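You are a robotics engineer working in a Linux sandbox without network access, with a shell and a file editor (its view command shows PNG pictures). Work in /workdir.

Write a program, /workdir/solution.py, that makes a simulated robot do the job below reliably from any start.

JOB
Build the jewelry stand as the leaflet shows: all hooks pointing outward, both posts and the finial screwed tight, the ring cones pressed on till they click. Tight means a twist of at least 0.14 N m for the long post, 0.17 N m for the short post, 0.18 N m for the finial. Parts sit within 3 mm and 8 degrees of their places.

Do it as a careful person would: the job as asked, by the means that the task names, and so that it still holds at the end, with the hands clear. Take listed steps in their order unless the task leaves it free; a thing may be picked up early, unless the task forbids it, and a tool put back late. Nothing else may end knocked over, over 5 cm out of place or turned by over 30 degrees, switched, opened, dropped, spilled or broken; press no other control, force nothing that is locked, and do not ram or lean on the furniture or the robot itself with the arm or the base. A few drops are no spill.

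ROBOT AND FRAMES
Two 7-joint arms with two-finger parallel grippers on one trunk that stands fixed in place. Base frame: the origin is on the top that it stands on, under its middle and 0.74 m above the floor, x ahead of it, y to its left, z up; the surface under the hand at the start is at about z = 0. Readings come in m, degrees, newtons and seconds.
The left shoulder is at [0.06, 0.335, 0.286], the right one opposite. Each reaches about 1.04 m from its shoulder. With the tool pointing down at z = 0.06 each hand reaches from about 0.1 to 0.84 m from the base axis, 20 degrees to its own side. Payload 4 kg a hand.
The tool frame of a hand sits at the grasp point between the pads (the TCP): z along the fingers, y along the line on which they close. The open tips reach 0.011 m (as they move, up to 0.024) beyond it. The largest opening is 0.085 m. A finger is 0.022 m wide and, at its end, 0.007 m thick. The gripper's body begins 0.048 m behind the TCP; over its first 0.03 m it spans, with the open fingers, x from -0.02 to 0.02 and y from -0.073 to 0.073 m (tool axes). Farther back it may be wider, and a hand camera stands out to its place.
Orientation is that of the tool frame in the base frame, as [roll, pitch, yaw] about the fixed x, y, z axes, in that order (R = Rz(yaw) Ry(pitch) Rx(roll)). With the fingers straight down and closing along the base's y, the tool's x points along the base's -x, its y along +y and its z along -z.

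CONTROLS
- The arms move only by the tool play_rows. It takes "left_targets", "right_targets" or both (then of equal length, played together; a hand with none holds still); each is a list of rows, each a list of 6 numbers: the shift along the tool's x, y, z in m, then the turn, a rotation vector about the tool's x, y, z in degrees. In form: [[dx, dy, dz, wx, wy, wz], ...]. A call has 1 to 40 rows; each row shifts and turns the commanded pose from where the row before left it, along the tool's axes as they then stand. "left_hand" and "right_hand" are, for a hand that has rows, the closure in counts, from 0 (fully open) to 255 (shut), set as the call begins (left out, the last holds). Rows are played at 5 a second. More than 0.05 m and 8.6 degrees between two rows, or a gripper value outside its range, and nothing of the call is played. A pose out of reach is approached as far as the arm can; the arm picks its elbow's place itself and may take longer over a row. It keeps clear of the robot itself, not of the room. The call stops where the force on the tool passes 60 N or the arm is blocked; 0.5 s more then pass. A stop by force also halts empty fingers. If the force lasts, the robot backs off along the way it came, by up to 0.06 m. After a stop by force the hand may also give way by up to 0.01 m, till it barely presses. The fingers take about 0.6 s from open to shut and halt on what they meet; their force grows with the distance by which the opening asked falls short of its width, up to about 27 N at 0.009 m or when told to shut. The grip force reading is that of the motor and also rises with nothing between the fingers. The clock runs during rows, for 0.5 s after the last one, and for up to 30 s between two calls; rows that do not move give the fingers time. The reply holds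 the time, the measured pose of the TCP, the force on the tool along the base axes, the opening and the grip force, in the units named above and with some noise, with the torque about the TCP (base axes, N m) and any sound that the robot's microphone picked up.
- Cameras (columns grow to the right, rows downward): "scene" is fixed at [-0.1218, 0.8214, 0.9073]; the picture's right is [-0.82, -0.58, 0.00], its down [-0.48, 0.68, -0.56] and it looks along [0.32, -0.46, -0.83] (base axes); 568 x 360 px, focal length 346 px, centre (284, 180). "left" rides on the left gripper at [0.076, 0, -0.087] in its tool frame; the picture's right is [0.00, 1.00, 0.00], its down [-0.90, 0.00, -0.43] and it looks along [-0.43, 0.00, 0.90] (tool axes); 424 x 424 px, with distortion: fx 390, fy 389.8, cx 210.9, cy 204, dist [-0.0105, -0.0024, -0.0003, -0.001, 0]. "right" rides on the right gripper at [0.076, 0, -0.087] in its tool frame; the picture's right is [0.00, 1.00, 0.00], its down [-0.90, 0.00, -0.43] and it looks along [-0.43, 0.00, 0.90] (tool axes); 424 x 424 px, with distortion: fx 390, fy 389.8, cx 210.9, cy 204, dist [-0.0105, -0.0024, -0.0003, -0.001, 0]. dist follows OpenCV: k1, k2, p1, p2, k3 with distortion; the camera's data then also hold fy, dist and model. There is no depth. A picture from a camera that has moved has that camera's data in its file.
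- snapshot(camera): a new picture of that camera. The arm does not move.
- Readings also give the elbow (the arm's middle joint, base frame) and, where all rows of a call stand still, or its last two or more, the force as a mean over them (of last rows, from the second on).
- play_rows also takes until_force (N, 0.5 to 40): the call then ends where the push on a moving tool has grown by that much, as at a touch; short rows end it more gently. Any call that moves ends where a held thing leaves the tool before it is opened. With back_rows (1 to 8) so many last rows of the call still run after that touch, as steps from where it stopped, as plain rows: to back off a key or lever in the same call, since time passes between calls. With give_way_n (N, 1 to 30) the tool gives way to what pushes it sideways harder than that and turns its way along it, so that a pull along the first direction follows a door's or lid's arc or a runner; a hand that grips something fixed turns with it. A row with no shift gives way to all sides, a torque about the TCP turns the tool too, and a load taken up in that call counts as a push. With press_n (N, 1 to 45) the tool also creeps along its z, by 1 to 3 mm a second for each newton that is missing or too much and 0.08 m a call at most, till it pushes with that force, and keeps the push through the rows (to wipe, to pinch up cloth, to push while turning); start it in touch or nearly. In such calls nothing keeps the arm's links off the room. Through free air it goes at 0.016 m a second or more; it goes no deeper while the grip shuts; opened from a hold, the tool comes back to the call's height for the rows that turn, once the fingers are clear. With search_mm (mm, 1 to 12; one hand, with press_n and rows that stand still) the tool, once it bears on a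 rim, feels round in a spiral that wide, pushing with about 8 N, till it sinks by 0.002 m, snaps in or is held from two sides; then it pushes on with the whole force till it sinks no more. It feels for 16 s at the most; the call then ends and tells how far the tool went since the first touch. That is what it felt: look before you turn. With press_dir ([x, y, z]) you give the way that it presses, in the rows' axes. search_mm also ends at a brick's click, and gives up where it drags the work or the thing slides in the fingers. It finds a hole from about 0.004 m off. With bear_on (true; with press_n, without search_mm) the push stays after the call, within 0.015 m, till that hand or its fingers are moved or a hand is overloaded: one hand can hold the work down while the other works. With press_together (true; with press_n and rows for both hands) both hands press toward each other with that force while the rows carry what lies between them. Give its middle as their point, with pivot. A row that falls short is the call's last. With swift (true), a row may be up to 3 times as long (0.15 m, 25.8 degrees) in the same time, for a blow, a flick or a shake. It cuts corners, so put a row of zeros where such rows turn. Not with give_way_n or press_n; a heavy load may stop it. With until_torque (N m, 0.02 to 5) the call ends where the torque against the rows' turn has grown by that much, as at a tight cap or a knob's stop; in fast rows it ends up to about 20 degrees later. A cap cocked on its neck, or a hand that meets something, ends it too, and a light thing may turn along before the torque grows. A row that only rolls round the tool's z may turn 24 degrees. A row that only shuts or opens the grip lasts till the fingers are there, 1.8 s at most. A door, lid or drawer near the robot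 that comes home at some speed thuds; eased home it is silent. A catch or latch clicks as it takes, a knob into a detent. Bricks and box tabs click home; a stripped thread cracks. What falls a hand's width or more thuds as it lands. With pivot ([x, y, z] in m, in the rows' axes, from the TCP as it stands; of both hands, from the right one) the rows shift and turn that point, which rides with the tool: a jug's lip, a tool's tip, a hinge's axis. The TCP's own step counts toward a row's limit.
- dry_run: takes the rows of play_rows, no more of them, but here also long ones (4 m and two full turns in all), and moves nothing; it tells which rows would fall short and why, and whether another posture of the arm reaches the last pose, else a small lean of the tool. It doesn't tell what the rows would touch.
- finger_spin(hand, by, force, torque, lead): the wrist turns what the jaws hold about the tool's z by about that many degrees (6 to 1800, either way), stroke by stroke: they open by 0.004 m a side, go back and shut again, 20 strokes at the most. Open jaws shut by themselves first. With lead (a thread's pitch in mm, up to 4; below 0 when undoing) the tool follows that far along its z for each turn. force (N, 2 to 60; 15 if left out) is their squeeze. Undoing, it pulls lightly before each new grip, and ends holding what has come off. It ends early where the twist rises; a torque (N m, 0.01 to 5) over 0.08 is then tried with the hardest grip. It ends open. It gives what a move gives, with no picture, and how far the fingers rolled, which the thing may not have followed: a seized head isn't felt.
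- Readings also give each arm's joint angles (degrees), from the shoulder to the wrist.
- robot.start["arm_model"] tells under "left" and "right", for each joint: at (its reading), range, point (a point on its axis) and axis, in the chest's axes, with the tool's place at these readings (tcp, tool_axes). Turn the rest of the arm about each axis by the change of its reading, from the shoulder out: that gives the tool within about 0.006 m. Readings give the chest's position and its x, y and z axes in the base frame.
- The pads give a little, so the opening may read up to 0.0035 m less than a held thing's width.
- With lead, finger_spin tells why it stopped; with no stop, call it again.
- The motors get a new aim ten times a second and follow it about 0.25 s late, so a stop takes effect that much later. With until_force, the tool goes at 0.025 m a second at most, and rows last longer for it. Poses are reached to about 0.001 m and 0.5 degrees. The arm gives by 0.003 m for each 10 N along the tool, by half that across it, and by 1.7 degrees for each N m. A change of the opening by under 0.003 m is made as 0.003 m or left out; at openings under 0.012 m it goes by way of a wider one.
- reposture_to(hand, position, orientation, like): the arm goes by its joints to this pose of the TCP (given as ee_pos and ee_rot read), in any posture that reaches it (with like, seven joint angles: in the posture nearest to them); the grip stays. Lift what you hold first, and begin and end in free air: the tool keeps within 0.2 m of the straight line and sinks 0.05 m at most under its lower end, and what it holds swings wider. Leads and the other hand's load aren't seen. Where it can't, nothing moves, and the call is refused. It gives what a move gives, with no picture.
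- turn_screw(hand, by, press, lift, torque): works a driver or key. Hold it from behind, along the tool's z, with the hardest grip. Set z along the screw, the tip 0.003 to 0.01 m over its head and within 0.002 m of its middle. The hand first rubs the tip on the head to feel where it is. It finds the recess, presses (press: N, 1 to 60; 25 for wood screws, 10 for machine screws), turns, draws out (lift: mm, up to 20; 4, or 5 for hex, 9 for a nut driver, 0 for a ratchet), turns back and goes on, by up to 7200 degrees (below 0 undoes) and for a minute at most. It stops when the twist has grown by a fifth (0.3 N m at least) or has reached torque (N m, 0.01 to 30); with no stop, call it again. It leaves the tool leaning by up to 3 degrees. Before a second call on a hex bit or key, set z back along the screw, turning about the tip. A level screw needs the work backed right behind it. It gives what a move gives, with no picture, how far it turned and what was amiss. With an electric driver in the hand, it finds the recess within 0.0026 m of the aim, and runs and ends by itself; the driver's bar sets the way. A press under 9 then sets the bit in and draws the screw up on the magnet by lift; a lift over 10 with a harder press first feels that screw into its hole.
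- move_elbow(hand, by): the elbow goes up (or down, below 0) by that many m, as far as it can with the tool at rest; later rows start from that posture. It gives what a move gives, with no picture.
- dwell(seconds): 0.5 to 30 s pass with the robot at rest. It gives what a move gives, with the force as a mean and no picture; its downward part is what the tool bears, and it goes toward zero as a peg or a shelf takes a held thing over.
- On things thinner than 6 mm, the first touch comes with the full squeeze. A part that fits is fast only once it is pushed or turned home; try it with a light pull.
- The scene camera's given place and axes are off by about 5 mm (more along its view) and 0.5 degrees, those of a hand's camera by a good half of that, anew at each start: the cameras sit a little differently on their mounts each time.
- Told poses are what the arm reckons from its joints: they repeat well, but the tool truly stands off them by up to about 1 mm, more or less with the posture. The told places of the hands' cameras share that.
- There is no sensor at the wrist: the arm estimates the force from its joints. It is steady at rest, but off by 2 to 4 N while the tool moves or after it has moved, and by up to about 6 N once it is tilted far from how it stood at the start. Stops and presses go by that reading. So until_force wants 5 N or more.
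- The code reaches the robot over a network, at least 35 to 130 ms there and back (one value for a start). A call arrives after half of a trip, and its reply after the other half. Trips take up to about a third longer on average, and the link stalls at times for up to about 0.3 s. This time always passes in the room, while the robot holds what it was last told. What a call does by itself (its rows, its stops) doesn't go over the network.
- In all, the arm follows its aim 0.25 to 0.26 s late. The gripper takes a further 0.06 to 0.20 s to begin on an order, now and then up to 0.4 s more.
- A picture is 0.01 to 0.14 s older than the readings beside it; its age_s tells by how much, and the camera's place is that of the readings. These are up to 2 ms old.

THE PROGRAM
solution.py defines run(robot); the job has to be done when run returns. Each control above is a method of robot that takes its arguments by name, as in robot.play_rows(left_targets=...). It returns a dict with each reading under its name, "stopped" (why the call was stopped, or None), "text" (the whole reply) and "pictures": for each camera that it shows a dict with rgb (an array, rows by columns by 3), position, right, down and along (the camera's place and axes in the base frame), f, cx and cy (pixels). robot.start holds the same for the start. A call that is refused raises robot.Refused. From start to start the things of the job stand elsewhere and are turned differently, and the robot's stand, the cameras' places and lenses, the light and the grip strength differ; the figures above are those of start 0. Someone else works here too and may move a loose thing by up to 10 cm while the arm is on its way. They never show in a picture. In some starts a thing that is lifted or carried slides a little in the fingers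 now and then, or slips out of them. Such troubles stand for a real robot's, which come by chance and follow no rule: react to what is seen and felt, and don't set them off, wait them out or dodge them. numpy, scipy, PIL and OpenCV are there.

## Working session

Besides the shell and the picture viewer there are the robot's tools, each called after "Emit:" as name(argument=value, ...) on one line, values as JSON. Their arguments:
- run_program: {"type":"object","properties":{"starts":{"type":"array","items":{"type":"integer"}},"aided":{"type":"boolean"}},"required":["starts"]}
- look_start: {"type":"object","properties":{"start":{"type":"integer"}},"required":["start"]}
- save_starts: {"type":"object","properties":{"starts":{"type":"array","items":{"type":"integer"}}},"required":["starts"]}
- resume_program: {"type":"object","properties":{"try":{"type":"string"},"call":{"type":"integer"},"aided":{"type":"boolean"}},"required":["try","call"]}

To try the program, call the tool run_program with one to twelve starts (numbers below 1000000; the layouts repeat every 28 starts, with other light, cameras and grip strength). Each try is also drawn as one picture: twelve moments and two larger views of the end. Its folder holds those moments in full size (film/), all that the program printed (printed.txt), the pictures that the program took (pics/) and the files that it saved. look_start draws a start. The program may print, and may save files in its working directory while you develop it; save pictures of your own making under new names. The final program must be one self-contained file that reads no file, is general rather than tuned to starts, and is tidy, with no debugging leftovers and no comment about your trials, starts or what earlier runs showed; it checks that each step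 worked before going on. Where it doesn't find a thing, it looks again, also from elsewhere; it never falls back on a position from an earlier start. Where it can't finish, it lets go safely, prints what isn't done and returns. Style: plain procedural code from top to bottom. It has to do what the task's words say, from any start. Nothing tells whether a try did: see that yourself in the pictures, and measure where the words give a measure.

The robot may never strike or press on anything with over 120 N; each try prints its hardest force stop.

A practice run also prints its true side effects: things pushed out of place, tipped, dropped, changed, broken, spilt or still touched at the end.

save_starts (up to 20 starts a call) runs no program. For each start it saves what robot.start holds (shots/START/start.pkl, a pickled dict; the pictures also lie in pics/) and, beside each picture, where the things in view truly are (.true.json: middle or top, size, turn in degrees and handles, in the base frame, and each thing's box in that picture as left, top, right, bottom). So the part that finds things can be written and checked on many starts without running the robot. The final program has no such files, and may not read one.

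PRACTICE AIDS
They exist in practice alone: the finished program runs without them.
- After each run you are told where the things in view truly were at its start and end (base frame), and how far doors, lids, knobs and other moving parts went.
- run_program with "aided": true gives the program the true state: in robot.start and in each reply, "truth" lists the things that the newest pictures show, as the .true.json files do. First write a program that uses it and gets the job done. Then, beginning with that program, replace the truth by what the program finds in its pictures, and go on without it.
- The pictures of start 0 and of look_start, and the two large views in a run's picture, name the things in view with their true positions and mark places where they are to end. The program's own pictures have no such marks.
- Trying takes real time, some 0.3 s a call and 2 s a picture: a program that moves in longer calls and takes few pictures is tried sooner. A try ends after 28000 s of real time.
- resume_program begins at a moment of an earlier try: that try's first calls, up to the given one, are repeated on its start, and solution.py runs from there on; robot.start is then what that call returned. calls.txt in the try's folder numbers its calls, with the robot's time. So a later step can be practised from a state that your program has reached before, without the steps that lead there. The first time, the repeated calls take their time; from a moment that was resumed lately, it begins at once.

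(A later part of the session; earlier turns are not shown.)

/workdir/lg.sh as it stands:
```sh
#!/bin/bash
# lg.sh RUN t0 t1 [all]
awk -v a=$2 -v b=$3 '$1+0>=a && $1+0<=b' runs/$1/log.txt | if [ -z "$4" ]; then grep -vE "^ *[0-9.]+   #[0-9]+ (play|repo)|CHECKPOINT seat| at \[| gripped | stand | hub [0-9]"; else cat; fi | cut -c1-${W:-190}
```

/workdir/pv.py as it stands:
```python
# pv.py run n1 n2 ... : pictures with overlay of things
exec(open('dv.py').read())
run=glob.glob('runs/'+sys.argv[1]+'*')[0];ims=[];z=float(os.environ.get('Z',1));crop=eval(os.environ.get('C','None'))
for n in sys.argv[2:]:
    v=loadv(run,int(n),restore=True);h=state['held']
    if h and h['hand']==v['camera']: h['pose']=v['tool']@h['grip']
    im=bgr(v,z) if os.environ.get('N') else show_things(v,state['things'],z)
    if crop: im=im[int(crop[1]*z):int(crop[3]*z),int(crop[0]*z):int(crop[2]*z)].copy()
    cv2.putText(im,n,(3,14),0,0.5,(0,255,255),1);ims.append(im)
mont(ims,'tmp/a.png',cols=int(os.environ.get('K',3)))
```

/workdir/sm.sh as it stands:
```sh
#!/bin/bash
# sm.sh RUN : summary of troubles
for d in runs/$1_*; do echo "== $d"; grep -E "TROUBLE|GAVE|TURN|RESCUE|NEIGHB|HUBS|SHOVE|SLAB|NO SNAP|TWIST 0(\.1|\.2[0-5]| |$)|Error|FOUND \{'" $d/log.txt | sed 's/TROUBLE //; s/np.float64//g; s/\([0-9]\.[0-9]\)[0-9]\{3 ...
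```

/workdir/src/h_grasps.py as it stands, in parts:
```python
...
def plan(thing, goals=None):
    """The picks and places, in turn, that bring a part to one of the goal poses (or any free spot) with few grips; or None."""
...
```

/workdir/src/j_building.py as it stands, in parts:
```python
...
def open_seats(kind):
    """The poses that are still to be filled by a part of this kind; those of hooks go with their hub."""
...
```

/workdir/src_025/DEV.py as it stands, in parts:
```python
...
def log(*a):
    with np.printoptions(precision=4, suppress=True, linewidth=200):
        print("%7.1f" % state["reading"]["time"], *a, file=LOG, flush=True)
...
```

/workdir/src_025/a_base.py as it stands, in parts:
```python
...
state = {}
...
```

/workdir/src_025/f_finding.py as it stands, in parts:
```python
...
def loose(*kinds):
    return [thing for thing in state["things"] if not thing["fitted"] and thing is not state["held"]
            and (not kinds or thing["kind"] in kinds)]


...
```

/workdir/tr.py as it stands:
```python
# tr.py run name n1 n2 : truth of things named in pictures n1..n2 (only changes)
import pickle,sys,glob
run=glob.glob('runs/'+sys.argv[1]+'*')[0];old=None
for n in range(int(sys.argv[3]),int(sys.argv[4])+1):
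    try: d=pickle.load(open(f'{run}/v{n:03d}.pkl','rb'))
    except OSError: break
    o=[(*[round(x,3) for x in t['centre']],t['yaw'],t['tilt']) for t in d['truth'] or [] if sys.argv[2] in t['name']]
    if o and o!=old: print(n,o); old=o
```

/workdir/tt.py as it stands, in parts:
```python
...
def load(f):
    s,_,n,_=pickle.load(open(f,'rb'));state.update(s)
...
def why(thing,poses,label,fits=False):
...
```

Emit:
run_program(starts=[2,4,8,10,11,12,13,14], aided=true)

```text
start 2: the program ran to its end; ended at 1893 s after 714 calls; force stops 0; side effects: none; picture: runs/026_start2/film.png
truly, at the start (base frame, m): marble slab middle [0.285, -0.148, 0.016], turned -90.0 degrees; earring dish middle [0.146, 0.033, 0.013], turned -146.0 degrees; two-sided mirror middle [0.318, 0.07, 0.041], turned -101.0 degrees; six-way hub middle [0.495, -0.368, 0.013], turned -84.0 degrees; long hook middle [0.125, -0.125, 0.007], turned 32.0 degrees; long hook middle [0.442, -0.141, 0.007], turned 123.0 degrees; long hook middle [0.136, -0.2, 0.007], turned -9.0 degrees; long hook middle [0.172, -0.574, 0.007], turned -71.0 degrees; long hook middle [0.512, -0.48, 0.007], turned -128.0 degrees; long hook middle [0.161, -0.376, 0.007], turned -158.0 degrees; four-way hub middle [0.5, 0.173, 0.013], turned 76.0 degrees; short hook middle [0.351, 0.216, 0.007], turned 142.0 degrees; ring cone middle [0.406, -0.273, 0.008], turned 98.0 degrees; ring cone middle [0.149, -0.344, 0.008], turned -69.0 degrees; ring cone middle [0.247, -0.554, 0.008], turned -38.0 degrees; long post middle [0.482, -0.217, 0.054], turned -85.0 degrees
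truly, at the end (base frame, m): marble slab middle [0.284, -0.147, 0.016], turned -90.0 degrees; earring dish middle [0.257, -0.039, 0.031], turned -177.0 degrees; six-way hub middle [0.284, -0.147, 0.101], turned -28.0 degrees; long hook middle [0.226, -0.116, 0.108], turned 153.0 degrees; long hook middle [0.228, -0.182, 0.108], turned -147.0 degrees; four-way hub middle [0.284, -0.147, 0.167], turned -3.0 degrees; short hook middle [0.229, -0.144, 0.174], turned 176.0 degrees; ring cone middle [0.244, -0.237, 0.047], turned 61.0 degrees; ring cone middle [0.284, -0.272, 0.047], turned -81.0 degrees; ring cone middle [0.324, -0.237, 0.047], turned -60.0 degrees; long post middle [0.284, -0.147, 0.072], turned -72.0 degrees; finial middle [0.284, -0.147, 0.199], turned -115.0 degrees
[] 1892 1743

start 4: the program ran to its end; ended at 2033 s after 781 calls; force stops 0; side effects: none; picture: runs/026_start4/film.png
truly, at the start (base frame, m): marble slab middle [0.29, 0.25, 0.016], turned -90.0 degrees; earring dish middle [0.129, 0.426, 0.013], turned -31.0 degrees; two-sided mirror middle [0.378, 0.497, 0.041], turned -56.0 degrees; six-way hub middle [0.187, -0.007, 0.013], turned -119.0 degrees; long hook middle [0.408, 0.041, 0.007], turned -22.0 degrees; long hook middle [0.405, -0.098, 0.007], turned -122.0 degrees; long hook middle [0.55, -0.05, 0.007], turned 61.0 degrees; long hook middle [0.266, -0.07, 0.005], turned 98.0 degrees; four-way hub middle [0.446, 0.385, 0.013], turned 94.0 degrees; short hook middle [0.359, 0.613, 0.007], turned -98.0 degrees; short hook middle [0.484, 0.525, 0.007], turned -15.0 degrees; short hook middle [0.129, 0.651, 0.007], turned 52.0 degrees; short hook middle [0.16, 0.33, 0.007], turned -85.0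 degrees; ring cone middle [0.468, 0.179, 0.008], turned 158.0 degrees; ring cone middle [0.428, -0.184, 0.008], turned -40.0 degrees; ring cone middle [0.154, 0.139, 0.008], turned -129.0 degrees
truly, at the end (base frame, m): marble slab middle [0.29, 0.25, 0.016], turned -90.0 degrees; earring dish middle [0.262, 0.358, 0.031], turned -82.0 degrees; two-sided mirror middle [0.336, 0.35, 0.059], turned 90.0 degrees; six-way hub middle [0.29, 0.251, 0.101], turned -89.0 degrees; long hook middle [0.347, 0.284, 0.108], turned 29.0 degrees; long hook middle [0.233, 0.216, 0.106], turned -149.0 degrees; long hook middle [0.29, 0.317, 0.106], turned 90.0 degrees; long hook middle [0.233, 0.283, 0.108], turned 151.0 degrees; four-way hub middle [0.29, 0.25, 0.167], turned -2.0 degrees; short hook middle [0.346, 0.248, 0.174], turned -2.0 degrees; short hook middle [0.234, 0.252, 0.174], turned 179.0 degrees; short hook middle [0.288, 0.194, 0.174], turned -92.0 degrees; short hook middle [0.293, 0.306, 0.174], turned 86.0 degrees; ring cone middle [0.25, 0.16, 0.047], turned 68.0 degrees; long post middle [0.29, 0.25, 0.072], turned -98.0 degrees; short post middle [0.29, 0.25, 0.153], turned 38.0 degrees
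[] 2033 1834

start 8: the program ran to its end; ended at 1890 s after 761 calls; force stops 0; side effects: none; picture: runs/026_start8/film.png
truly, at the start (base frame, m): marble slab middle [0.29, -0.25, 0.016], turned -90.0 degrees; earring dish middle [0.129, -0.09, 0.013], turned -11.0 degrees; two-sided mirror middle [0.346, -0.03, 0.041], turned -94.0 degrees; six-way hub middle [0.576, -0.48, 0.013], turned -87.0 degrees; long hook middle [0.166, -0.187, 0.007], turned 97.0 degrees; long hook middle [0.515, -0.695, 0.007], turned 24.0 degrees; long hook middle [0.45, -0.391, 0.007], turned 76.0 degrees; four-way hub middle [0.461, -0.015, 0.013], turned -8.0 degrees; short hook middle [0.153, 0.209, 0.007], turned 104.0 degrees; short hook middle [0.188, 0.112, 0.007], turned 55.0 degrees; short hook middle [0.128, -0.002, 0.007], turned 51.0 degrees; ring cone middle [0.158, -0.384, 0.008], turned -152.0 degrees; ring cone middle [0.412, -0.558, 0.008], turned 36.0 degrees; ring cone middle [0.42, -0.643, 0.008], turned -178.0 degrees; long post middle [0.398, -0.292, 0.054], turned -106.0 degrees; short post middle [0.37, 0.064, 0.013], turned -105.0 degrees
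truly, at the end (base frame, m): marble slab middle [0.29, -0.25, 0.016], turned -90.0 degrees; earring dish middle [0.262, -0.143, 0.031], turned 23.0 degrees; two-sided mirror middle [0.336, -0.151, 0.059], turned -90.0 degrees; six-way hub middle [0.29, -0.25, 0.101], turned -29.0 degrees; long hook middle [0.234, -0.284, 0.108], turned -149.0 degrees; long hook middle [0.348, -0.282, 0.108], turned -29.0 degrees; long hook middle [0.232, -0.219, 0.108], turned 153.0 degrees; long hook middle [0.289, -0.183, 0.106], turned 91.0 degrees; long hook middle [0.291, -0.317, 0.106], turned -89.0 degrees; four-way hub middle [0.29, -0.251, 0.167], turned -1.0 degrees; short hook middle [0.291, -0.195, 0.174], turned 90.0 degrees; short hook middle [0.346, -0.251, 0.174], turned 0.0 degrees; short hook middle [0.29, -0.307, 0.174], turned -90.0 degrees; short hook middle [0.234, -0.25, 0.174], turned 180.0 degrees; ring cone middle [0.33, -0.34, 0.047], turned 41.0 degrees; ring cone middle [0.25, -0.34, 0.047], turned 72.0 degrees
[] 1890 1721

start 10: the program ran to its end; ended at 2067 s after 827 calls; force stops 0; side effects: none; picture: runs/026_start10/film.png
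truly, at the start (base frame, m): marble slab middle [0.24, 0.0, 0.016], turned -90.0 degrees; earring dish middle [0.536, 0.275, 0.013], turned -109.0 degrees; two-sided mirror middle [0.216, 0.223, 0.041], turned -81.0 degrees; six-way hub middle [0.415, -0.305, 0.013], turned -85.0 degrees; long hook middle [0.454, 0.114, 0.007], turned 75.0 degrees; long hook middle [0.304, -0.335, 0.007], turned -84.0 degrees; long hook middle [0.116, -0.109, 0.007], turned -8.0 degrees; long hook middle [0.192, -0.241, 0.007], turned 113.0 degrees; long hook middle [0.24, -0.503, 0.007], turned -105.0 degrees; long hook middle [0.182, -0.391, 0.007], turned 121.0 degrees; four-way hub middle [0.415, 0.215, 0.013], turned -90.0 degrees; short hook middle [-0.006, 0.237, 0.007], turned -45.0 degrees; short hook middle [0.123, 0.169, 0.007], turned -160.0 degrees; short hook middle [0.211, 0.535, 0.007], turned -17.0 degrees; ring cone middle [0.4, -0.015, 0.008], turned -47.0 degrees; ring cone middle [0.39, -0.19, 0.008], turned 131.0 degrees
truly, at the end (base frame, m): marble slab middle [0.24, 0.0, 0.016], turned -90.0 degrees; earring dish middle [0.212, 0.108, 0.031], turned -137.0 degrees; two-sided mirror middle [0.287, 0.101, 0.059], turned -90.0 degrees; six-way hub middle [0.24, 0.0, 0.101], turned -28.0 degrees; long hook middle [0.238, 0.066, 0.108], turned 92.0 degrees; long hook middle [0.243, -0.065, 0.108], turned -87.0 degrees; long hook middle [0.182, 0.031, 0.108], turned 151.0 degrees; long hook middle [0.296, 0.035, 0.108], turned 32.0 degrees; long hook middle [0.299, -0.031, 0.106], turned -28.0 degrees; long hook middle [0.184, -0.034, 0.108], turned -149.0 degrees; four-way hub middle [0.241, 0.0, 0.167], turned 176.0 degrees; short hook middle [0.185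, 0.003, 0.174], turned 177.0 degrees; short hook middle [0.297, -0.004, 0.174], turned -5.0 degrees; short hook middle [0.245, 0.055, 0.174], turned 86.0 degrees; short hook middle [0.237, -0.055, 0.174], turned -94.0 degrees; ring cone middle [0.2, -0.09, 0.047], turned -42.0 degrees
[] 2067 1875

start 11: the program ran to its end; ended at 1880 s after 707 calls; force stops 0; side effects: none; picture: runs/026_start11/film.png
truly, at the start (base frame, m): marble slab middle [0.31, -0.055, 0.016], turned -90.0 degrees; earring dish middle [0.147, 0.089, 0.013], turned 34.0 degrees; two-sided mirror middle [0.284, 0.17, 0.041], turned -97.0 degrees; six-way hub middle [0.457, -0.293, 0.013], turned -93.0 degrees; long hook middle [0.126, -0.188, 0.007], turned -55.0 degrees; long hook middle [0.508, -0.519, 0.007], turned 175.0 degrees; long hook middle [0.193, -0.164, 0.007], turned 100.0 degrees; long hook middle [0.487, -0.198, 0.007], turned 177.0 degrees; long hook middle [0.504, -0.406, 0.007], turned 89.0 degrees; four-way hub middle [0.464, -0.026, 0.013], turned -174.0 degrees; short hook middle [0.351, 0.313, 0.007], turned 15.0 degrees; short hook middle [0.366, 0.445, 0.007], turned 14.0 degrees; short hook middle [0.433, 0.312, 0.007], turned -121.0 degrees; short hook middle [0.568, 0.169, 0.007], turned 132.0 degrees; ring cone middle [0.488, -0.119, 0.008], turned -123.0 degrees; ring cone middle [0.372, -0.297, 0.008], turned 88.0 degrees
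truly, at the end (base frame, m): marble slab middle [0.31, -0.055, 0.016], turned -90.0 degrees; earring dish middle [0.282, 0.053, 0.031], turned 16.0 degrees; two-sided mirror middle [0.356, 0.045, 0.059], turned -90.0 degrees; six-way hub middle [0.31, -0.055, 0.101], turned -88.0 degrees; long hook middle [0.251, -0.024, 0.108], turned 152.0 degrees; long hook middle [0.312, -0.121, 0.108], turned -87.0 degrees; long hook middle [0.253, -0.09, 0.106], turned -148.0 degrees; long hook middle [0.307, 0.012, 0.106], turned 92.0 degrees; long hook middle [0.365, -0.021, 0.108], turned 31.0 degrees; long hook middle [0.368, -0.087, 0.106], turned -28.0 degrees; four-way hub middle [0.31, -0.055, 0.167], turned -91.0 degrees; short hook middle [0.312, 0.001, 0.174], turned 88.0 degrees; short hook middle [0.308, -0.111, 0.174], turned -93.0 degrees; short hook middle [0.254, -0.054, 0.174], turned 180.0 degrees; short hook middle [0.365, -0.056, 0.174], turned -1.0 degrees; ring cone middle [0.351, -0.145, 0.047], turned -40.0 degrees
[] 1880 1740

start 12: the program ran to its end; ended at 1634 s after 712 calls; force stops 0; side effects: none; picture: runs/026_start12/film.png
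truly, at the start (base frame, m): marble slab middle [0.29, 0.35, 0.016], turned -90.0 degrees; earring dish middle [0.172, 0.479, 0.013], turned 76.0 degrees; two-sided mirror middle [0.3, 0.571, 0.041], turned -123.0 degrees; six-way hub middle [0.452, 0.518, 0.013], turned 92.0 degrees; long hook middle [0.503, 0.007, 0.007], turned 152.0 degrees; long hook middle [0.237, -0.009, 0.007], turned -131.0 degrees; long hook middle [0.399, 0.105, 0.007], turned -17.0 degrees; long hook middle [0.154, 0.387, 0.007], turned -155.0 degrees; long hook middle [0.078, -0.009, 0.007], turned 91.0 degrees; long hook middle [0.453, -0.072, 0.007], turned -1.0 degrees; four-way hub middle [0.113, 0.682, 0.013], turned -129.0 degrees; short hook middle [0.152, 0.823, 0.007], turned -142.0 degrees; short hook middle [0.416, 0.76, 0.007], turned 127.0 degrees; short hook middle [0.349, 0.768, 0.007], turned 83.0 degrees; ring cone middle [0.407, 0.267, 0.008], turned -113.0 degrees; ring cone middle [0.079, 0.181, 0.008], turned -114.0 degrees
truly, at the end (base frame, m): marble slab middle [0.29, 0.351, 0.016], turned -90.0 degrees; earring dish middle [0.262, 0.459, 0.031], turned 49.0 degrees; two-sided mirror middle [0.336, 0.45, 0.059], turned -90.0 degrees; six-way hub middle [0.289, 0.351, 0.101], turned 91.0 degrees; long hook middle [0.289, 0.285, 0.108], turned -93.0 degrees; long hook middle [0.233, 0.317, 0.108], turned -148.0 degrees; long hook middle [0.346, 0.318, 0.108], turned -32.0 degrees; long hook middle [0.347, 0.384, 0.108], turned 29.0 degrees; long hook middle [0.29, 0.417, 0.108], turned 88.0 degrees; long hook middle [0.232, 0.385, 0.107], turned 149.0 degrees; four-way hub middle [0.113, 0.682, 0.013], turned -129.0 degrees; short hook middle [0.416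, 0.76, 0.007], turned 127.0 degrees; short hook middle [0.303, 0.868, 0.007], turned 72.0 degrees; short hook middle [0.349, 0.768, 0.007], turned 83.0 degrees; ring cone middle [0.29, 0.226, 0.047], turned 119.0 degrees; ring cone middle [0.33, 0.261, 0.047], turned 108.0 degrees
['short post'] 1634 1365

start 13: the program ran to its end; ended at 1926 s after 729 calls; force stops 0; side effects: none; picture: runs/026_start13/film.png
truly, at the start (base frame, m): marble slab middle [0.382, 0.254, 0.016], turned -135.0 degrees; earring dish middle [0.359, 0.456, 0.013], turned 11.0 degrees; two-sided mirror middle [0.601, 0.359, 0.041], turned -140.0 degrees; six-way hub middle [0.351, 0.004, 0.013], turned -138.0 degrees; long hook middle [0.526, 0.134, 0.007], turned -75.0 degrees; long hook middle [0.183, 0.086, 0.007], turned 7.0 degrees; long hook middle [0.037, 0.157, 0.009], turned 150.0 degrees; long hook middle [0.121, -0.083, 0.007], turned 50.0 degrees; long hook middle [0.226, -0.196, 0.007], turned -35.0 degrees; long hook middle [0.274, -0.058, 0.007], turned -113.0 degrees; four-way hub middle [0.661, 0.273, 0.013], turned -46.0 degrees; short hook middle [0.719, 0.449, 0.007], turned -46.0 degrees; short hook middle [0.531, 0.584, 0.007], turned -165.0 degrees; short hook middle [0.457, 0.474, 0.007], turned -52.0 degrees; short hook middle [0.64, 0.49, 0.007], turned 79.0 degrees; ring cone middle [0.449, 0.172, 0.008], turned 180.0 degrees
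truly, at the end (base frame, m): marble slab middle [0.382, 0.255, 0.016], turned -135.0 degrees; earring dish middle [0.438, 0.351, 0.031], turned -22.0 degrees; two-sided mirror middle [0.485, 0.293, 0.059], turned -135.0 degrees; six-way hub middle [0.382, 0.255, 0.101], turned -133.0 degrees; long hook middle [0.401, 0.192, 0.108], turned -73.0 degrees; long hook middle [0.362, 0.319, 0.106], turned 107.0 degrees; long hook middle [0.337, 0.207, 0.108], turned -133.0 degrees; long hook middle [0.317, 0.27, 0.106], turned 167.0 degrees; long hook middle [0.427, 0.303, 0.106], turned 47.0 degrees; long hook middle [0.446, 0.241, 0.108], turned -12.0 degrees; four-way hub middle [0.382, 0.255, 0.167], turned -48.0 degrees; short hook middle [0.34, 0.218, 0.174], turned -138.0 degrees; short hook middle [0.419, 0.213, 0.174], turned -49.0 degrees; short hook middle [0.345, 0.297, 0.174], turned 132.0 degrees; short hook middle [0.424, 0.292, 0.174], turned 42.0 degrees; ring cone middle [0.347, 0.163, 0.047], turned -43.0 degrees
[] 1926 1803

start 14: the program ran to its end; ended at 1920 s after 708 calls; force stops 0; side effects: none; picture: runs/026_start14/film.png
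truly, at the start (base frame, m): marble slab middle [0.304, -0.148, 0.016], turned -89.0 degrees; earring dish middle [0.101, -0.107, 0.013], turned -95.0 degrees; two-sided mirror middle [0.34, 0.059, 0.041], turned -85.0 degrees; six-way hub middle [0.463, -0.356, 0.013], turned -93.0 degrees; long hook middle [0.446, -0.507, 0.007], turned 173.0 degrees; long hook middle [0.181, -0.025, 0.007], turned 165.0 degrees; long hook middle [0.024, -0.192, 0.007], turned 40.0 degrees; long hook middle [0.237, -0.511, 0.009], turned -102.0 degrees; long hook middle [0.401, -0.587, 0.007], turned 68.0 degrees; short hook middle [0.144, 0.066, 0.007], turned 158.0 degrees; short hook middle [0.485, 0.152, 0.007], turned -143.0 degrees; short hook middle [0.176, -0.143, 0.007], turned -159.0 degrees; short hook middle [0.082, 0.067, 0.007], turned 173.0 degrees; ring cone middle [0.37, -0.366, 0.008], turned 56.0 degrees; ring cone middle [0.452, -0.438, 0.008], turned 173.0 degrees; long post middle [0.425, -0.274, 0.054], turned -89.0 degrees
truly, at the end (base frame, m): marble slab middle [0.304, -0.148, 0.016], turned -89.0 degrees; earring dish middle [0.275, -0.04, 0.031], turned -164.0 degrees; two-sided mirror middle [0.349, -0.048, 0.059], turned -89.0 degrees; six-way hub middle [0.304, -0.149, 0.101], turned -29.0 degrees; long hook middle [0.305, -0.215, 0.108], turned -89.0 degrees; long hook middle [0.305, -0.083, 0.108], turned 86.0 degrees; long hook middle [0.247, -0.116, 0.108], turned 148.0 degrees; long hook middle [0.361, -0.114, 0.106], turned 31.0 degrees; long hook middle [0.247, -0.183, 0.108], turned -149.0 degrees; long hook middle [0.361, -0.181, 0.108], turned -31.0 degrees; four-way hub middle [0.304, -0.148, 0.167], turned 175.0 degrees; short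 hook middle [0.36, -0.153, 0.174], turned -5.0 degrees; short hook middle [0.309, -0.092, 0.174], turned 85.0 degrees; short hook middle [0.249, -0.142, 0.174], turned 175.0 degrees; short hook middle [0.299, -0.204, 0.174], turned -94.0 degrees; ring cone middle [0.305, -0.273, 0.047], turned -100.0 degrees
[] 1920 1793
```

```bash
cd /workdir && W=900 ./sm.sh 026
```

```text
== runs/026_start10
83 RESCUE finial [0.1 0.0 0.0] inf 353.8 | 837 there is no room to grip long hook | 1115 TURN 1.8 | 1333 four-way hub lies otherwise than expected | 1575 there was no way to fit a short hook | 1638 a short hook was missing | 1654 there was no way to fit a short hook | 1741 TURN 3.3 | 2058 HUBS [(-2.2), (3.3)] | 

== runs/026_start11
149 dish was not gripped well | 153 dish is not where it was | 385 there is no room to grip cone | 1059 TURN 3.8 | 1366 there is no room to grip short hook | 1425 short hook is not where it was | 1587 TURN 4.9 | 1874 HUBS [(1.6), (-1.3)] | 

== runs/026_start12
106 RESCUE short post [0.3 0.427  0.0] inf 39.9 | 135 short post slipped out of fingers | 335 cone is not where it was | 396 cone does not look as expected | 410 cone slipped out of fingers | 487 there was no way to fit a cone | 487 SHOVE cone [ 0.6  0.5  0.3 -0.0 -0.7  0.0] [ 0.5 -0.1  0.0] | 518 there was no way to fit a cone | 1054 a long hook was missing | 1064 there was no way to fit a long hook | 1109 a long hook was missing | 1120 there was no way to fit a long hook | 1170 a long hook was missing | 1183 there was no way to fit a long hook | 1230 a long hook was missing | 1239 there was no way to fit a long hook | 1298 TURN 3.3 | 1330 there is no room to grip short post | 1346 there was no way to fit a short post | 1386 a short post was missing | 1396 there is no room to grip short post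 | 1400 there was no way to fit a short post | 1445 a short post was missing | 1456 there was no 

== runs/026_start13
78 FOUND {'long hook': 5} | 361 right arm finds no clear way | 452 cone does not look as expected | 781 long hook was not gripped well | 800 long hook does not look as expected | 1044 TURN 7.4 | 1431 there is no room to grip short hook | 1509 there was no way to fit a short hook | 1515 there is no room to grip short hook | 1543 a short hook was missing | 1550 there was no way to fit a short hook | 1613 TURN 2.6 | 1921 HUBS [(-3.1), (2.5)] | 

== runs/026_start14
128 RESCUE finial [ 0.4 -0.1  0.0] 359.5 15.2 | 651 six-way hub is not where it was | 1035 TURN 1.5 | 1284 four-way hub slipped out of fingers | 1294 four-way hub lies otherwise than expected | 1419 right arm finds no clear way | 1524 short hook slipped out of fingers | 1588 TURN 3.5 | 1657 finial slipped out of fingers | 1916 HUBS [(-1.0), (5.7)] | 

== runs/026_start2
364 there was no way to fit a cone | 364 NEIGHBOUR long hook | 376 there was no way to fit a cone | 715 long hook is not where it was | 1114 TURN 10.6 | 1567 TURN 3.0 | 1595 there was no way to fit a finial | 1887 HUBS [(3.8), (-1.0)] | 

== runs/026_start4
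76 RESCUE short hook [0.1 0.3 0.007 ] inf 196.3 | 181 dish sits badly in fingers | 642 six-way hub slipped out of fingers | 1011 TURN 2.6 | 1252 four-way hub slipped out of fingers | 1300 there is no room to grip short hook | 1529 short hook is not where it was | 1685 TURN 3.319 | 1773 finial slipped out of fingers | 2028 HUBS [(0.0), (3.0)] | 

== runs/026_start8
72 RESCUE long hook [ 0.2 -0.4  0.0] 160.7 40.6 | 120 RESCUE long hook [ 0.1 -0.2  0.007 ] inf 5.4 | 190 dish was not gripped well | 202 dish is not where it was | 255 right arm finds no clear way | 1096 TURN -6.7 | 1583 TURN 4.679 | 1885 HUBS [(-0.0), (-2.0)] | 
```

```bash
cd /workdir && ./lg.sh 026_start12 106 150 | grep -v CHECKP | cut -c1-180; ./lg.sh 026_start12 1318 1350 | grep -v CHECKP | cut -c1-180; ./lg.sh 026_start12 1045 1066 | grep -v CHECKP | cut -c1-180;./lg.sh 026_start12 1239 1262 | grep -v CHECKP | cut -c1-180; ./lg.sh 026_start11 136 150 all | grep -v "CHECKP" | cut -c1-180;  ./lg.sh 026_start8 180 190 all | grep -v "CHECKP" | cut -c1-180
```

```text
  106.3   #45 picture 18 left
  106.3 FOUND {}
  106.3 RESCUE short post [0.3903 0.427  0.0125] inf 39.9285
  116.5   #48 picture 19 left
  116.5 spot short post 0.8878 1.0 [0.3864 0.4471 0.0127]
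  135.0   #56 DROP dwell ['left_ee_pos: [0.3632, -0.1871, 0.0784]', 'left_gripper_width: 0.0848', 'right_ee_pos: [0.4089, -0.3296, 0.5093]', 'right_gripper_width: 0.0851']
  135.0   #56 DROP reposture_to ['left_ee_pos: [0.3632, -0.1871, 0.0784]', 'left_gripper_width: 0.0848', 'right_ee_pos: [0.4089, -0.3296, 0.5093]', 'right_gripper_width: 0.0851']
  135.0 TROUBLE the short post slipped out of the fingers
  142.2   #59 picture 20 left
  142.2 PLAN mirror [('l', [1], 0, 4, [0.3, 0.57]), ('l', [1], 0, 22, [0.33, 0.45])]
 1324.7   #571 picture 132 left
 1324.7 sits long hook 0.8095 0.7951 stuck 0.819 [0.0001 0.0011 0.001 ] 2.0657
 1324.7 sits long hook 0.8929 0.8174 stuck 0.9123 [-0.0002  0.      0.0028] 3.1607
 1324.7 sits long hook 0.9277 0.5909 stuck 0.8837 [0.0009 0.0003 0.0011] 3.5045
 1324.7 sits long hook 0.7727 0.81 stuck 0.8778 [ 0.0007 -0.0001  0.0014] 2.6628
 1324.7 sits long hook 0.8696 0.7 stuck 0.8652 [-0.0003  0.0006  0.0028] 3.3912
 1324.7 sits long hook 0.8254 0.4365 stuck 0.9155 [0.0007 0.0001 0.002 ] 6.8517
 1324.7 ALIGN 1.309
 1324.7 PLAN short post [('l', [0], 0, 124, [0.34, -0.11]), ('l', [0], 0, 2, [0.45, 0.1]), ('r', [14], 0, 8, [0.45, 0.1]), ('r', [14], 0, 0, [0.44, -0.12]), ('l', [10], 0, 3, [0.44
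 1330.0   #573 picture 133 left
 1330.0 spot short post 0.9077 1.0 [ 0.3395 -0.1048  0.0125]
 1330.0 TROUBLE there is no room to grip the short post
 1330.0 PLAN short post [('r', [5], 0, 227, [0.34, -0.1]), ('r', [5], 0, 1, [0.37, -0.22]), ('l', [14], 0, 0, [0.37, -0.22]), ('l', [14], 0, 0, [0.44, 0.1]), ('l', [11], 0, 0, [0.4
 1341.6   #577 picture 134 right
 1341.6 spot short post 0.8346 1.0 [ 0.3383 -0.1048  0.0128]
 1341.6 TROUBLE there is no room to grip the short post
 1346.3   #579 picture 135 right
 1346.3 TROUBLE there was no way to fit a short post
 1054.2   #440 picture 85 right
 1054.2 TROUBLE a long hook was missing
 1064.2   #442 picture 86 right
 1064.2 TROUBLE there was no way to fit a long hook
 1239.8   #519 picture 119 right
 1239.8 TROUBLE there was no way to fit a long hook
 1239.8 PLAN long hook [('r', [1], 0, 98, [0.07, -0.03]), ('r', [1], 0, 357, [0.62, -0.06]), ('l', [60], 0, 4, [0.62, -0.06]), ('l', [60], 0, 82, [0.29, 0.39])]
 1241.9   #521 picture 120 right
 1241.9 spot long hook 0.8976 1.0 [ 0.0732 -0.0349  0.0073]
 1256.1   #528 picture 121 right
 1256.1 grip long hook 0.9133 [-0.0004  0.0001 -0.    ] 0.5681
  136.7   #59 play_r r  [0.3558, 0.0447, 0.1568] F [0.6, 1.9, -0.3] w 0.0179  
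  138.1   #60 play_r r {'hand': 0} [0.3558, 0.0447, 0.1564] F [0.6, 1.9, -0.2] w 0.0852  
  138.1   #61 picture 23 right
  138.1 stand 0.8246 1.0 [ 0.0004  0.     -0.    ] -0.0997
  138.1 sits mirror 0.9217 0.53 stuck 0.9304 [ 0.0016  0.0002 -0.0028] 2.6508
  138.1 PLAN dish [('r', [1], 0, 57, [0.15, 0.09]), ('r', [1], 0, 12, [0.28, 0.05])]
  140.6   #62 repost r  [0.1465, 0.0907, 0.0893] F [-0.8, 1.0, 0.5] w 0.0852 2.0 
  140.6   #63 picture 24 right
  140.6 spot dish 0.8947 1.0 [ 0.1474  0.0889 -0.0003]
  142.5   #64 play_r r {'hand': 62} [0.1476, 0.0882, 0.0589] F [-1.1, 0.8, 0.4] w 0.0644  
  144.8   #65 play_r r {'uforce': 10} [0.1476, 0.0893, 0.0295] F [-1.2, 2.7, 0.0] w 0.0644  
  146.2   #66 play_r r {'hand': 255} [0.1477, 0.0893, 0.0298] F [-1.2, 2.7, -0.1] w 0.0  
  146.2 gripped 0.0 0.0546 [ 0.0004  0.0004 -0.0005]
  147.5   #67 play_r r {'hand': 62} [0.1477, 0.0893, 0.0297] F [-1.1, 2.7, -0.1] w 0.064  
  149.5   #68 play_r r  [0.1474, 0.0892, 0.0905] F [-0.6, 1.8, -1.1] w 0.064  
  149.5 TROUBLE the dish was not gripped well
  149.5 PLAN dish [('r', [0], 0, 27, [0.15, 0.09]), ('r', [0], 0, 12, [0.28, 0.05])]
  181.9   #88 repost r  [0.128, -0.0877, 0.0899] F [1.9, 0.5, 0.2] w 0.0853 1.0 
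  181.9   #89 picture 26 right
  181.9 spot dish 0.8528 1.0 [ 0.1293 -0.0905 -0.0002]
  183.8   #90 play_r r {'hand': 62} [0.1286, -0.087, 0.0607] F [1.1, -0.2, 0.2] w 0.0643  
  186.0   #91 play_r r {'uforce': 10} [0.1289, -0.0872, 0.0304] F [0.0, 0.6, -0.1] w 0.0643  
  187.4   #92 play_r r {'hand': 255} [0.1288, -0.087, 0.0304] F [1.0, -0.5, 0.3] w 0.0  
  187.4 gripped 0.0 0.0546 [ 0.      0.0001 -0.    ]
  188.7   #93 play_r r {'hand': 62} [0.1288, -0.087, 0.0304] F [0.8, -0.3, 0.1] w 0.064  
```

```bash
cd /workdir && python tr.py 026_start11 "earring dish" 20 32; python tr.py 026_start8 "earring dish" 20 34;  grep "PLAN dish" runs/026_start8/log.txt; K=4 N=1 python pv.py 026_start11 24 25 && cp tmp/a.png tmp/a1.png;  K=4 python pv.py 026_start12 133 134 135 && cp tmp/a.png tmp/a2.png;  K=4 python pv.py 026_start12 86 120 && cp tmp/a.png tmp/a3.png; python -c "
import cv2,numpy as np
a,b,c=[cv2.imread(f'tmp/a{i}.png') for i in (1,2,3)]
cv2.imwrite('tmp/a.png',np.vstack([np.hstack([a[:,:848],c[:,:848]]),np.hstack([b[:,:1272],0*b[:,:424]])]))"
```

```text
20 [(0.147, 0.089, 0.013, 34.0, 0)]
25 [(0.192, 0.04, 0.013, 26.0, 0)]
27 [(0.283, 0.053, 0.092, 16.0, 0)]
28 [(0.281, 0.053, 0.031, 16.0, 0)]
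20 [(0.129, -0.09, 0.013, -11.0, 0)]
27 [(0.057, -0.131, 0.013, -11.0, 0)]
29 [(0.263, -0.143, 0.092, 22.0, 0)]
30 [(0.262, -0.142, 0.031, 23.0, 0)]
  178.7 PLAN dish [('r', [5], 0, 6, [0.13, -0.09]), ('r', [5], 0, 10, [0.26, -0.14])]
  190.5 PLAN dish [('l', [0], 0, 82, [0.13, -0.09]), ('l', [0], 0, 8, [0.26, -0.14])]
  202.3 PLAN dish [('l', [1], 0, 3, [0.06, -0.13]), ('l', [1], 0, 8, [0.26, -0.14])]
```

View /workdir/tmp/a.png

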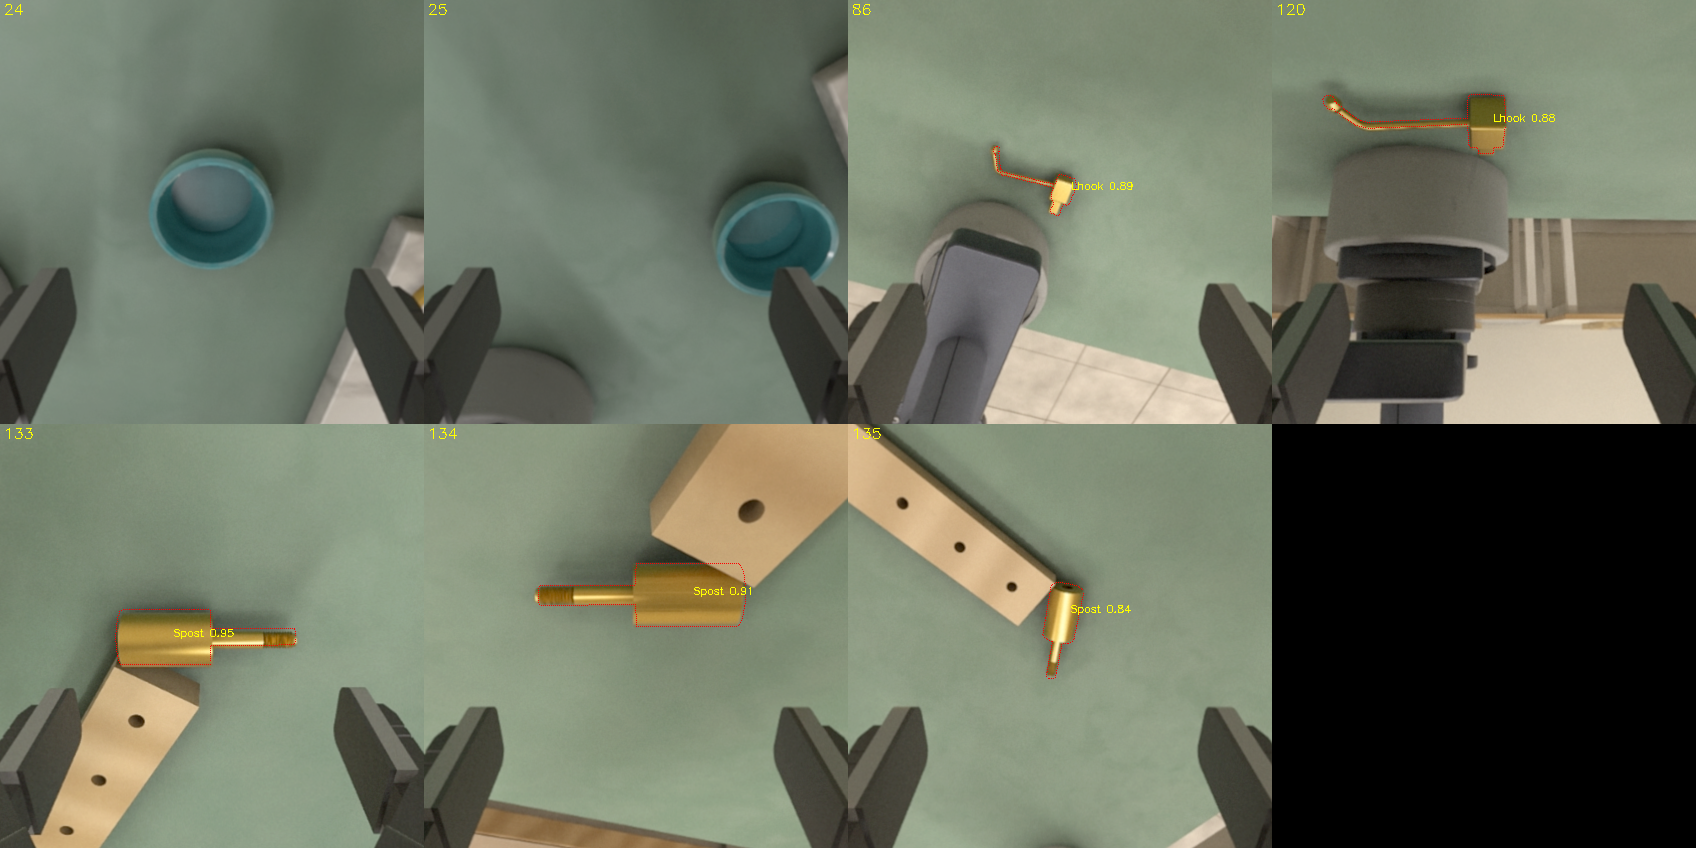

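```bash
cd /workdir && cat > t44.py <<'E'
exec(open('tt.py').read())
import re
for run,kind,t0,t1 in [('026_start12','long hook',1054,1240),('026_start10','short hook',1570,1660),('026_start13','short hook',1505,1560),('025_start5','long hook',1060,1205)]:
    cs=sorted({int(m[2]) for l in open(f'runs/{run}/log.txt') if (m:=re.match(r'\s*([\d.]+) CHECKPOINT .* (\d+)$',l)) and t0<=float(m[1])<=t1})
    print(run)
    for c in cs[:2]+cs[-1:]:
        load(f'runs/{run}/c{c:04d}.pkl')
        for t in loose(kind):
            print(' ',c,t['pose'][:3,3].round(3),t['pose'][:3,0].round(2),len(state['failed']),bool(plan(t)),bool(plan(t,open_seats(kind))))
            if c==cs[0]: why(t,[t['pose']],'    pick')
E
python t44.py 2>&1 | cut -c1-200
```

```text
026_start12
  440 [ 0.072 -0.036  0.007] [-0.01  1.   -0.  ] 0 False False
    pick left [(0, 115, -1, 14), (1, 19, -1, 14), (2, 140, -1, 17), (4, 79, -1, 12), (5, 20, -1, 12), (8, 53, -1, 6), (9, 23, -1, 6), (16, 56, -1, -2)]
    pick right [(0, 144, -1, 14), (1, 16, -1, 14), (2, 145, -1, 17), (4, 144, -1, 12), (5, 17, -1, 12), (8, 58, -1, 6), (9, 21, -1, 6), (16, 83, -1, -2)]
  442 [ 0.073 -0.034  0.007] [-0.02  1.   -0.  ] 0 False False
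  519 [ 0.074 -0.034  0.007] [-0.03  1.   -0.  ] 0 True True
026_start10
  679 [-0.013  0.253  0.007] [ 0.71 -0.7  -0.  ] 1 False False
    pick left [(1, 0, -2, 26), (5, 0, -2, 30), (26, 63, -3, -5), (27, 214, -3, -5), (28, 217, -6, -7), (29, 69, -6, -7)]
    pick right [(7, 38, -2, 4), (8, 36, -2, 3), (9, 37, -2, 3), (15, 38, -3, -3), (26, 67, -3, -5), (27, 30, -3, -5), (16, 43, -13, -11), (17, 37, -13, -11)]
  681 [-0.013  0.253  0.007] [ 0.69 -0.72  0.  ] 0 False False
  716 [-0.012  0.253  0.007] [ 0.71 -0.71  0.  ] 0 True True
026_start13
  614 [0.631 0.476 0.007] [0.22 0.98 0.  ] 0 True True
    pick left [(8, 208, 2, 30), (9, 129, 2, 30), (6, 46, -1, 30), (7, 8, -1, 30), (16, 289, -2, 30), (17, 215, -2, 30), (10, 58, -3, 30), (11, 38, -3, 30)]
    pick right []
  616 [0.63  0.476 0.007] [0.18 0.98 0.  ] 1 False False
  632 [0.629 0.476 0.007] [ 0.22  0.98 -0.  ] 0 True True
025_start5
  463 [ 0.118 -0.436  0.007] [0.09 1.   0.  ] 0 False False
    pick left [(22, 108, -35, -35), (23, 9, -35, -35), (26, 114, -54, -54), (27, 81, -54, -54)]
    pick right [(0, 274, -2, 30), (1, 5, -2, 30), (2, 290, -2, 30), (4, 252, -2, 30), (5, 6, -2, 30), (29, 4, -46, -46)]
  463 [ 0.342 -0.235  0.012] [-0.    0.94 -0.34] 0 False False
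    pick left [(30, 541, 1, 30), (31, 504, 1, 30), (32, 427, 1, 30), (33, 387, 1, 30), (64, 8, 0, 30), (65, 46, 0, 30), (2, 372, -2, 30), (3, 379, -2, 30)]
    pick right [(30, 388, 1, 30), (31, 350, 1, 30), (32, 388, 1, 30), (33, 351, 1, 30), (64, 72, 0, 30), (65, 61, 0, 30), (60, 54, -2, 30), (61, 17, -2, 30)]
  465 [ 0.118 -0.436  0.007] [0.09 1.   0.  ] 0 False False
  523 [ 0.116 -0.435  0.007] [ 0.09  1.   -0.  ] 0 True True
```

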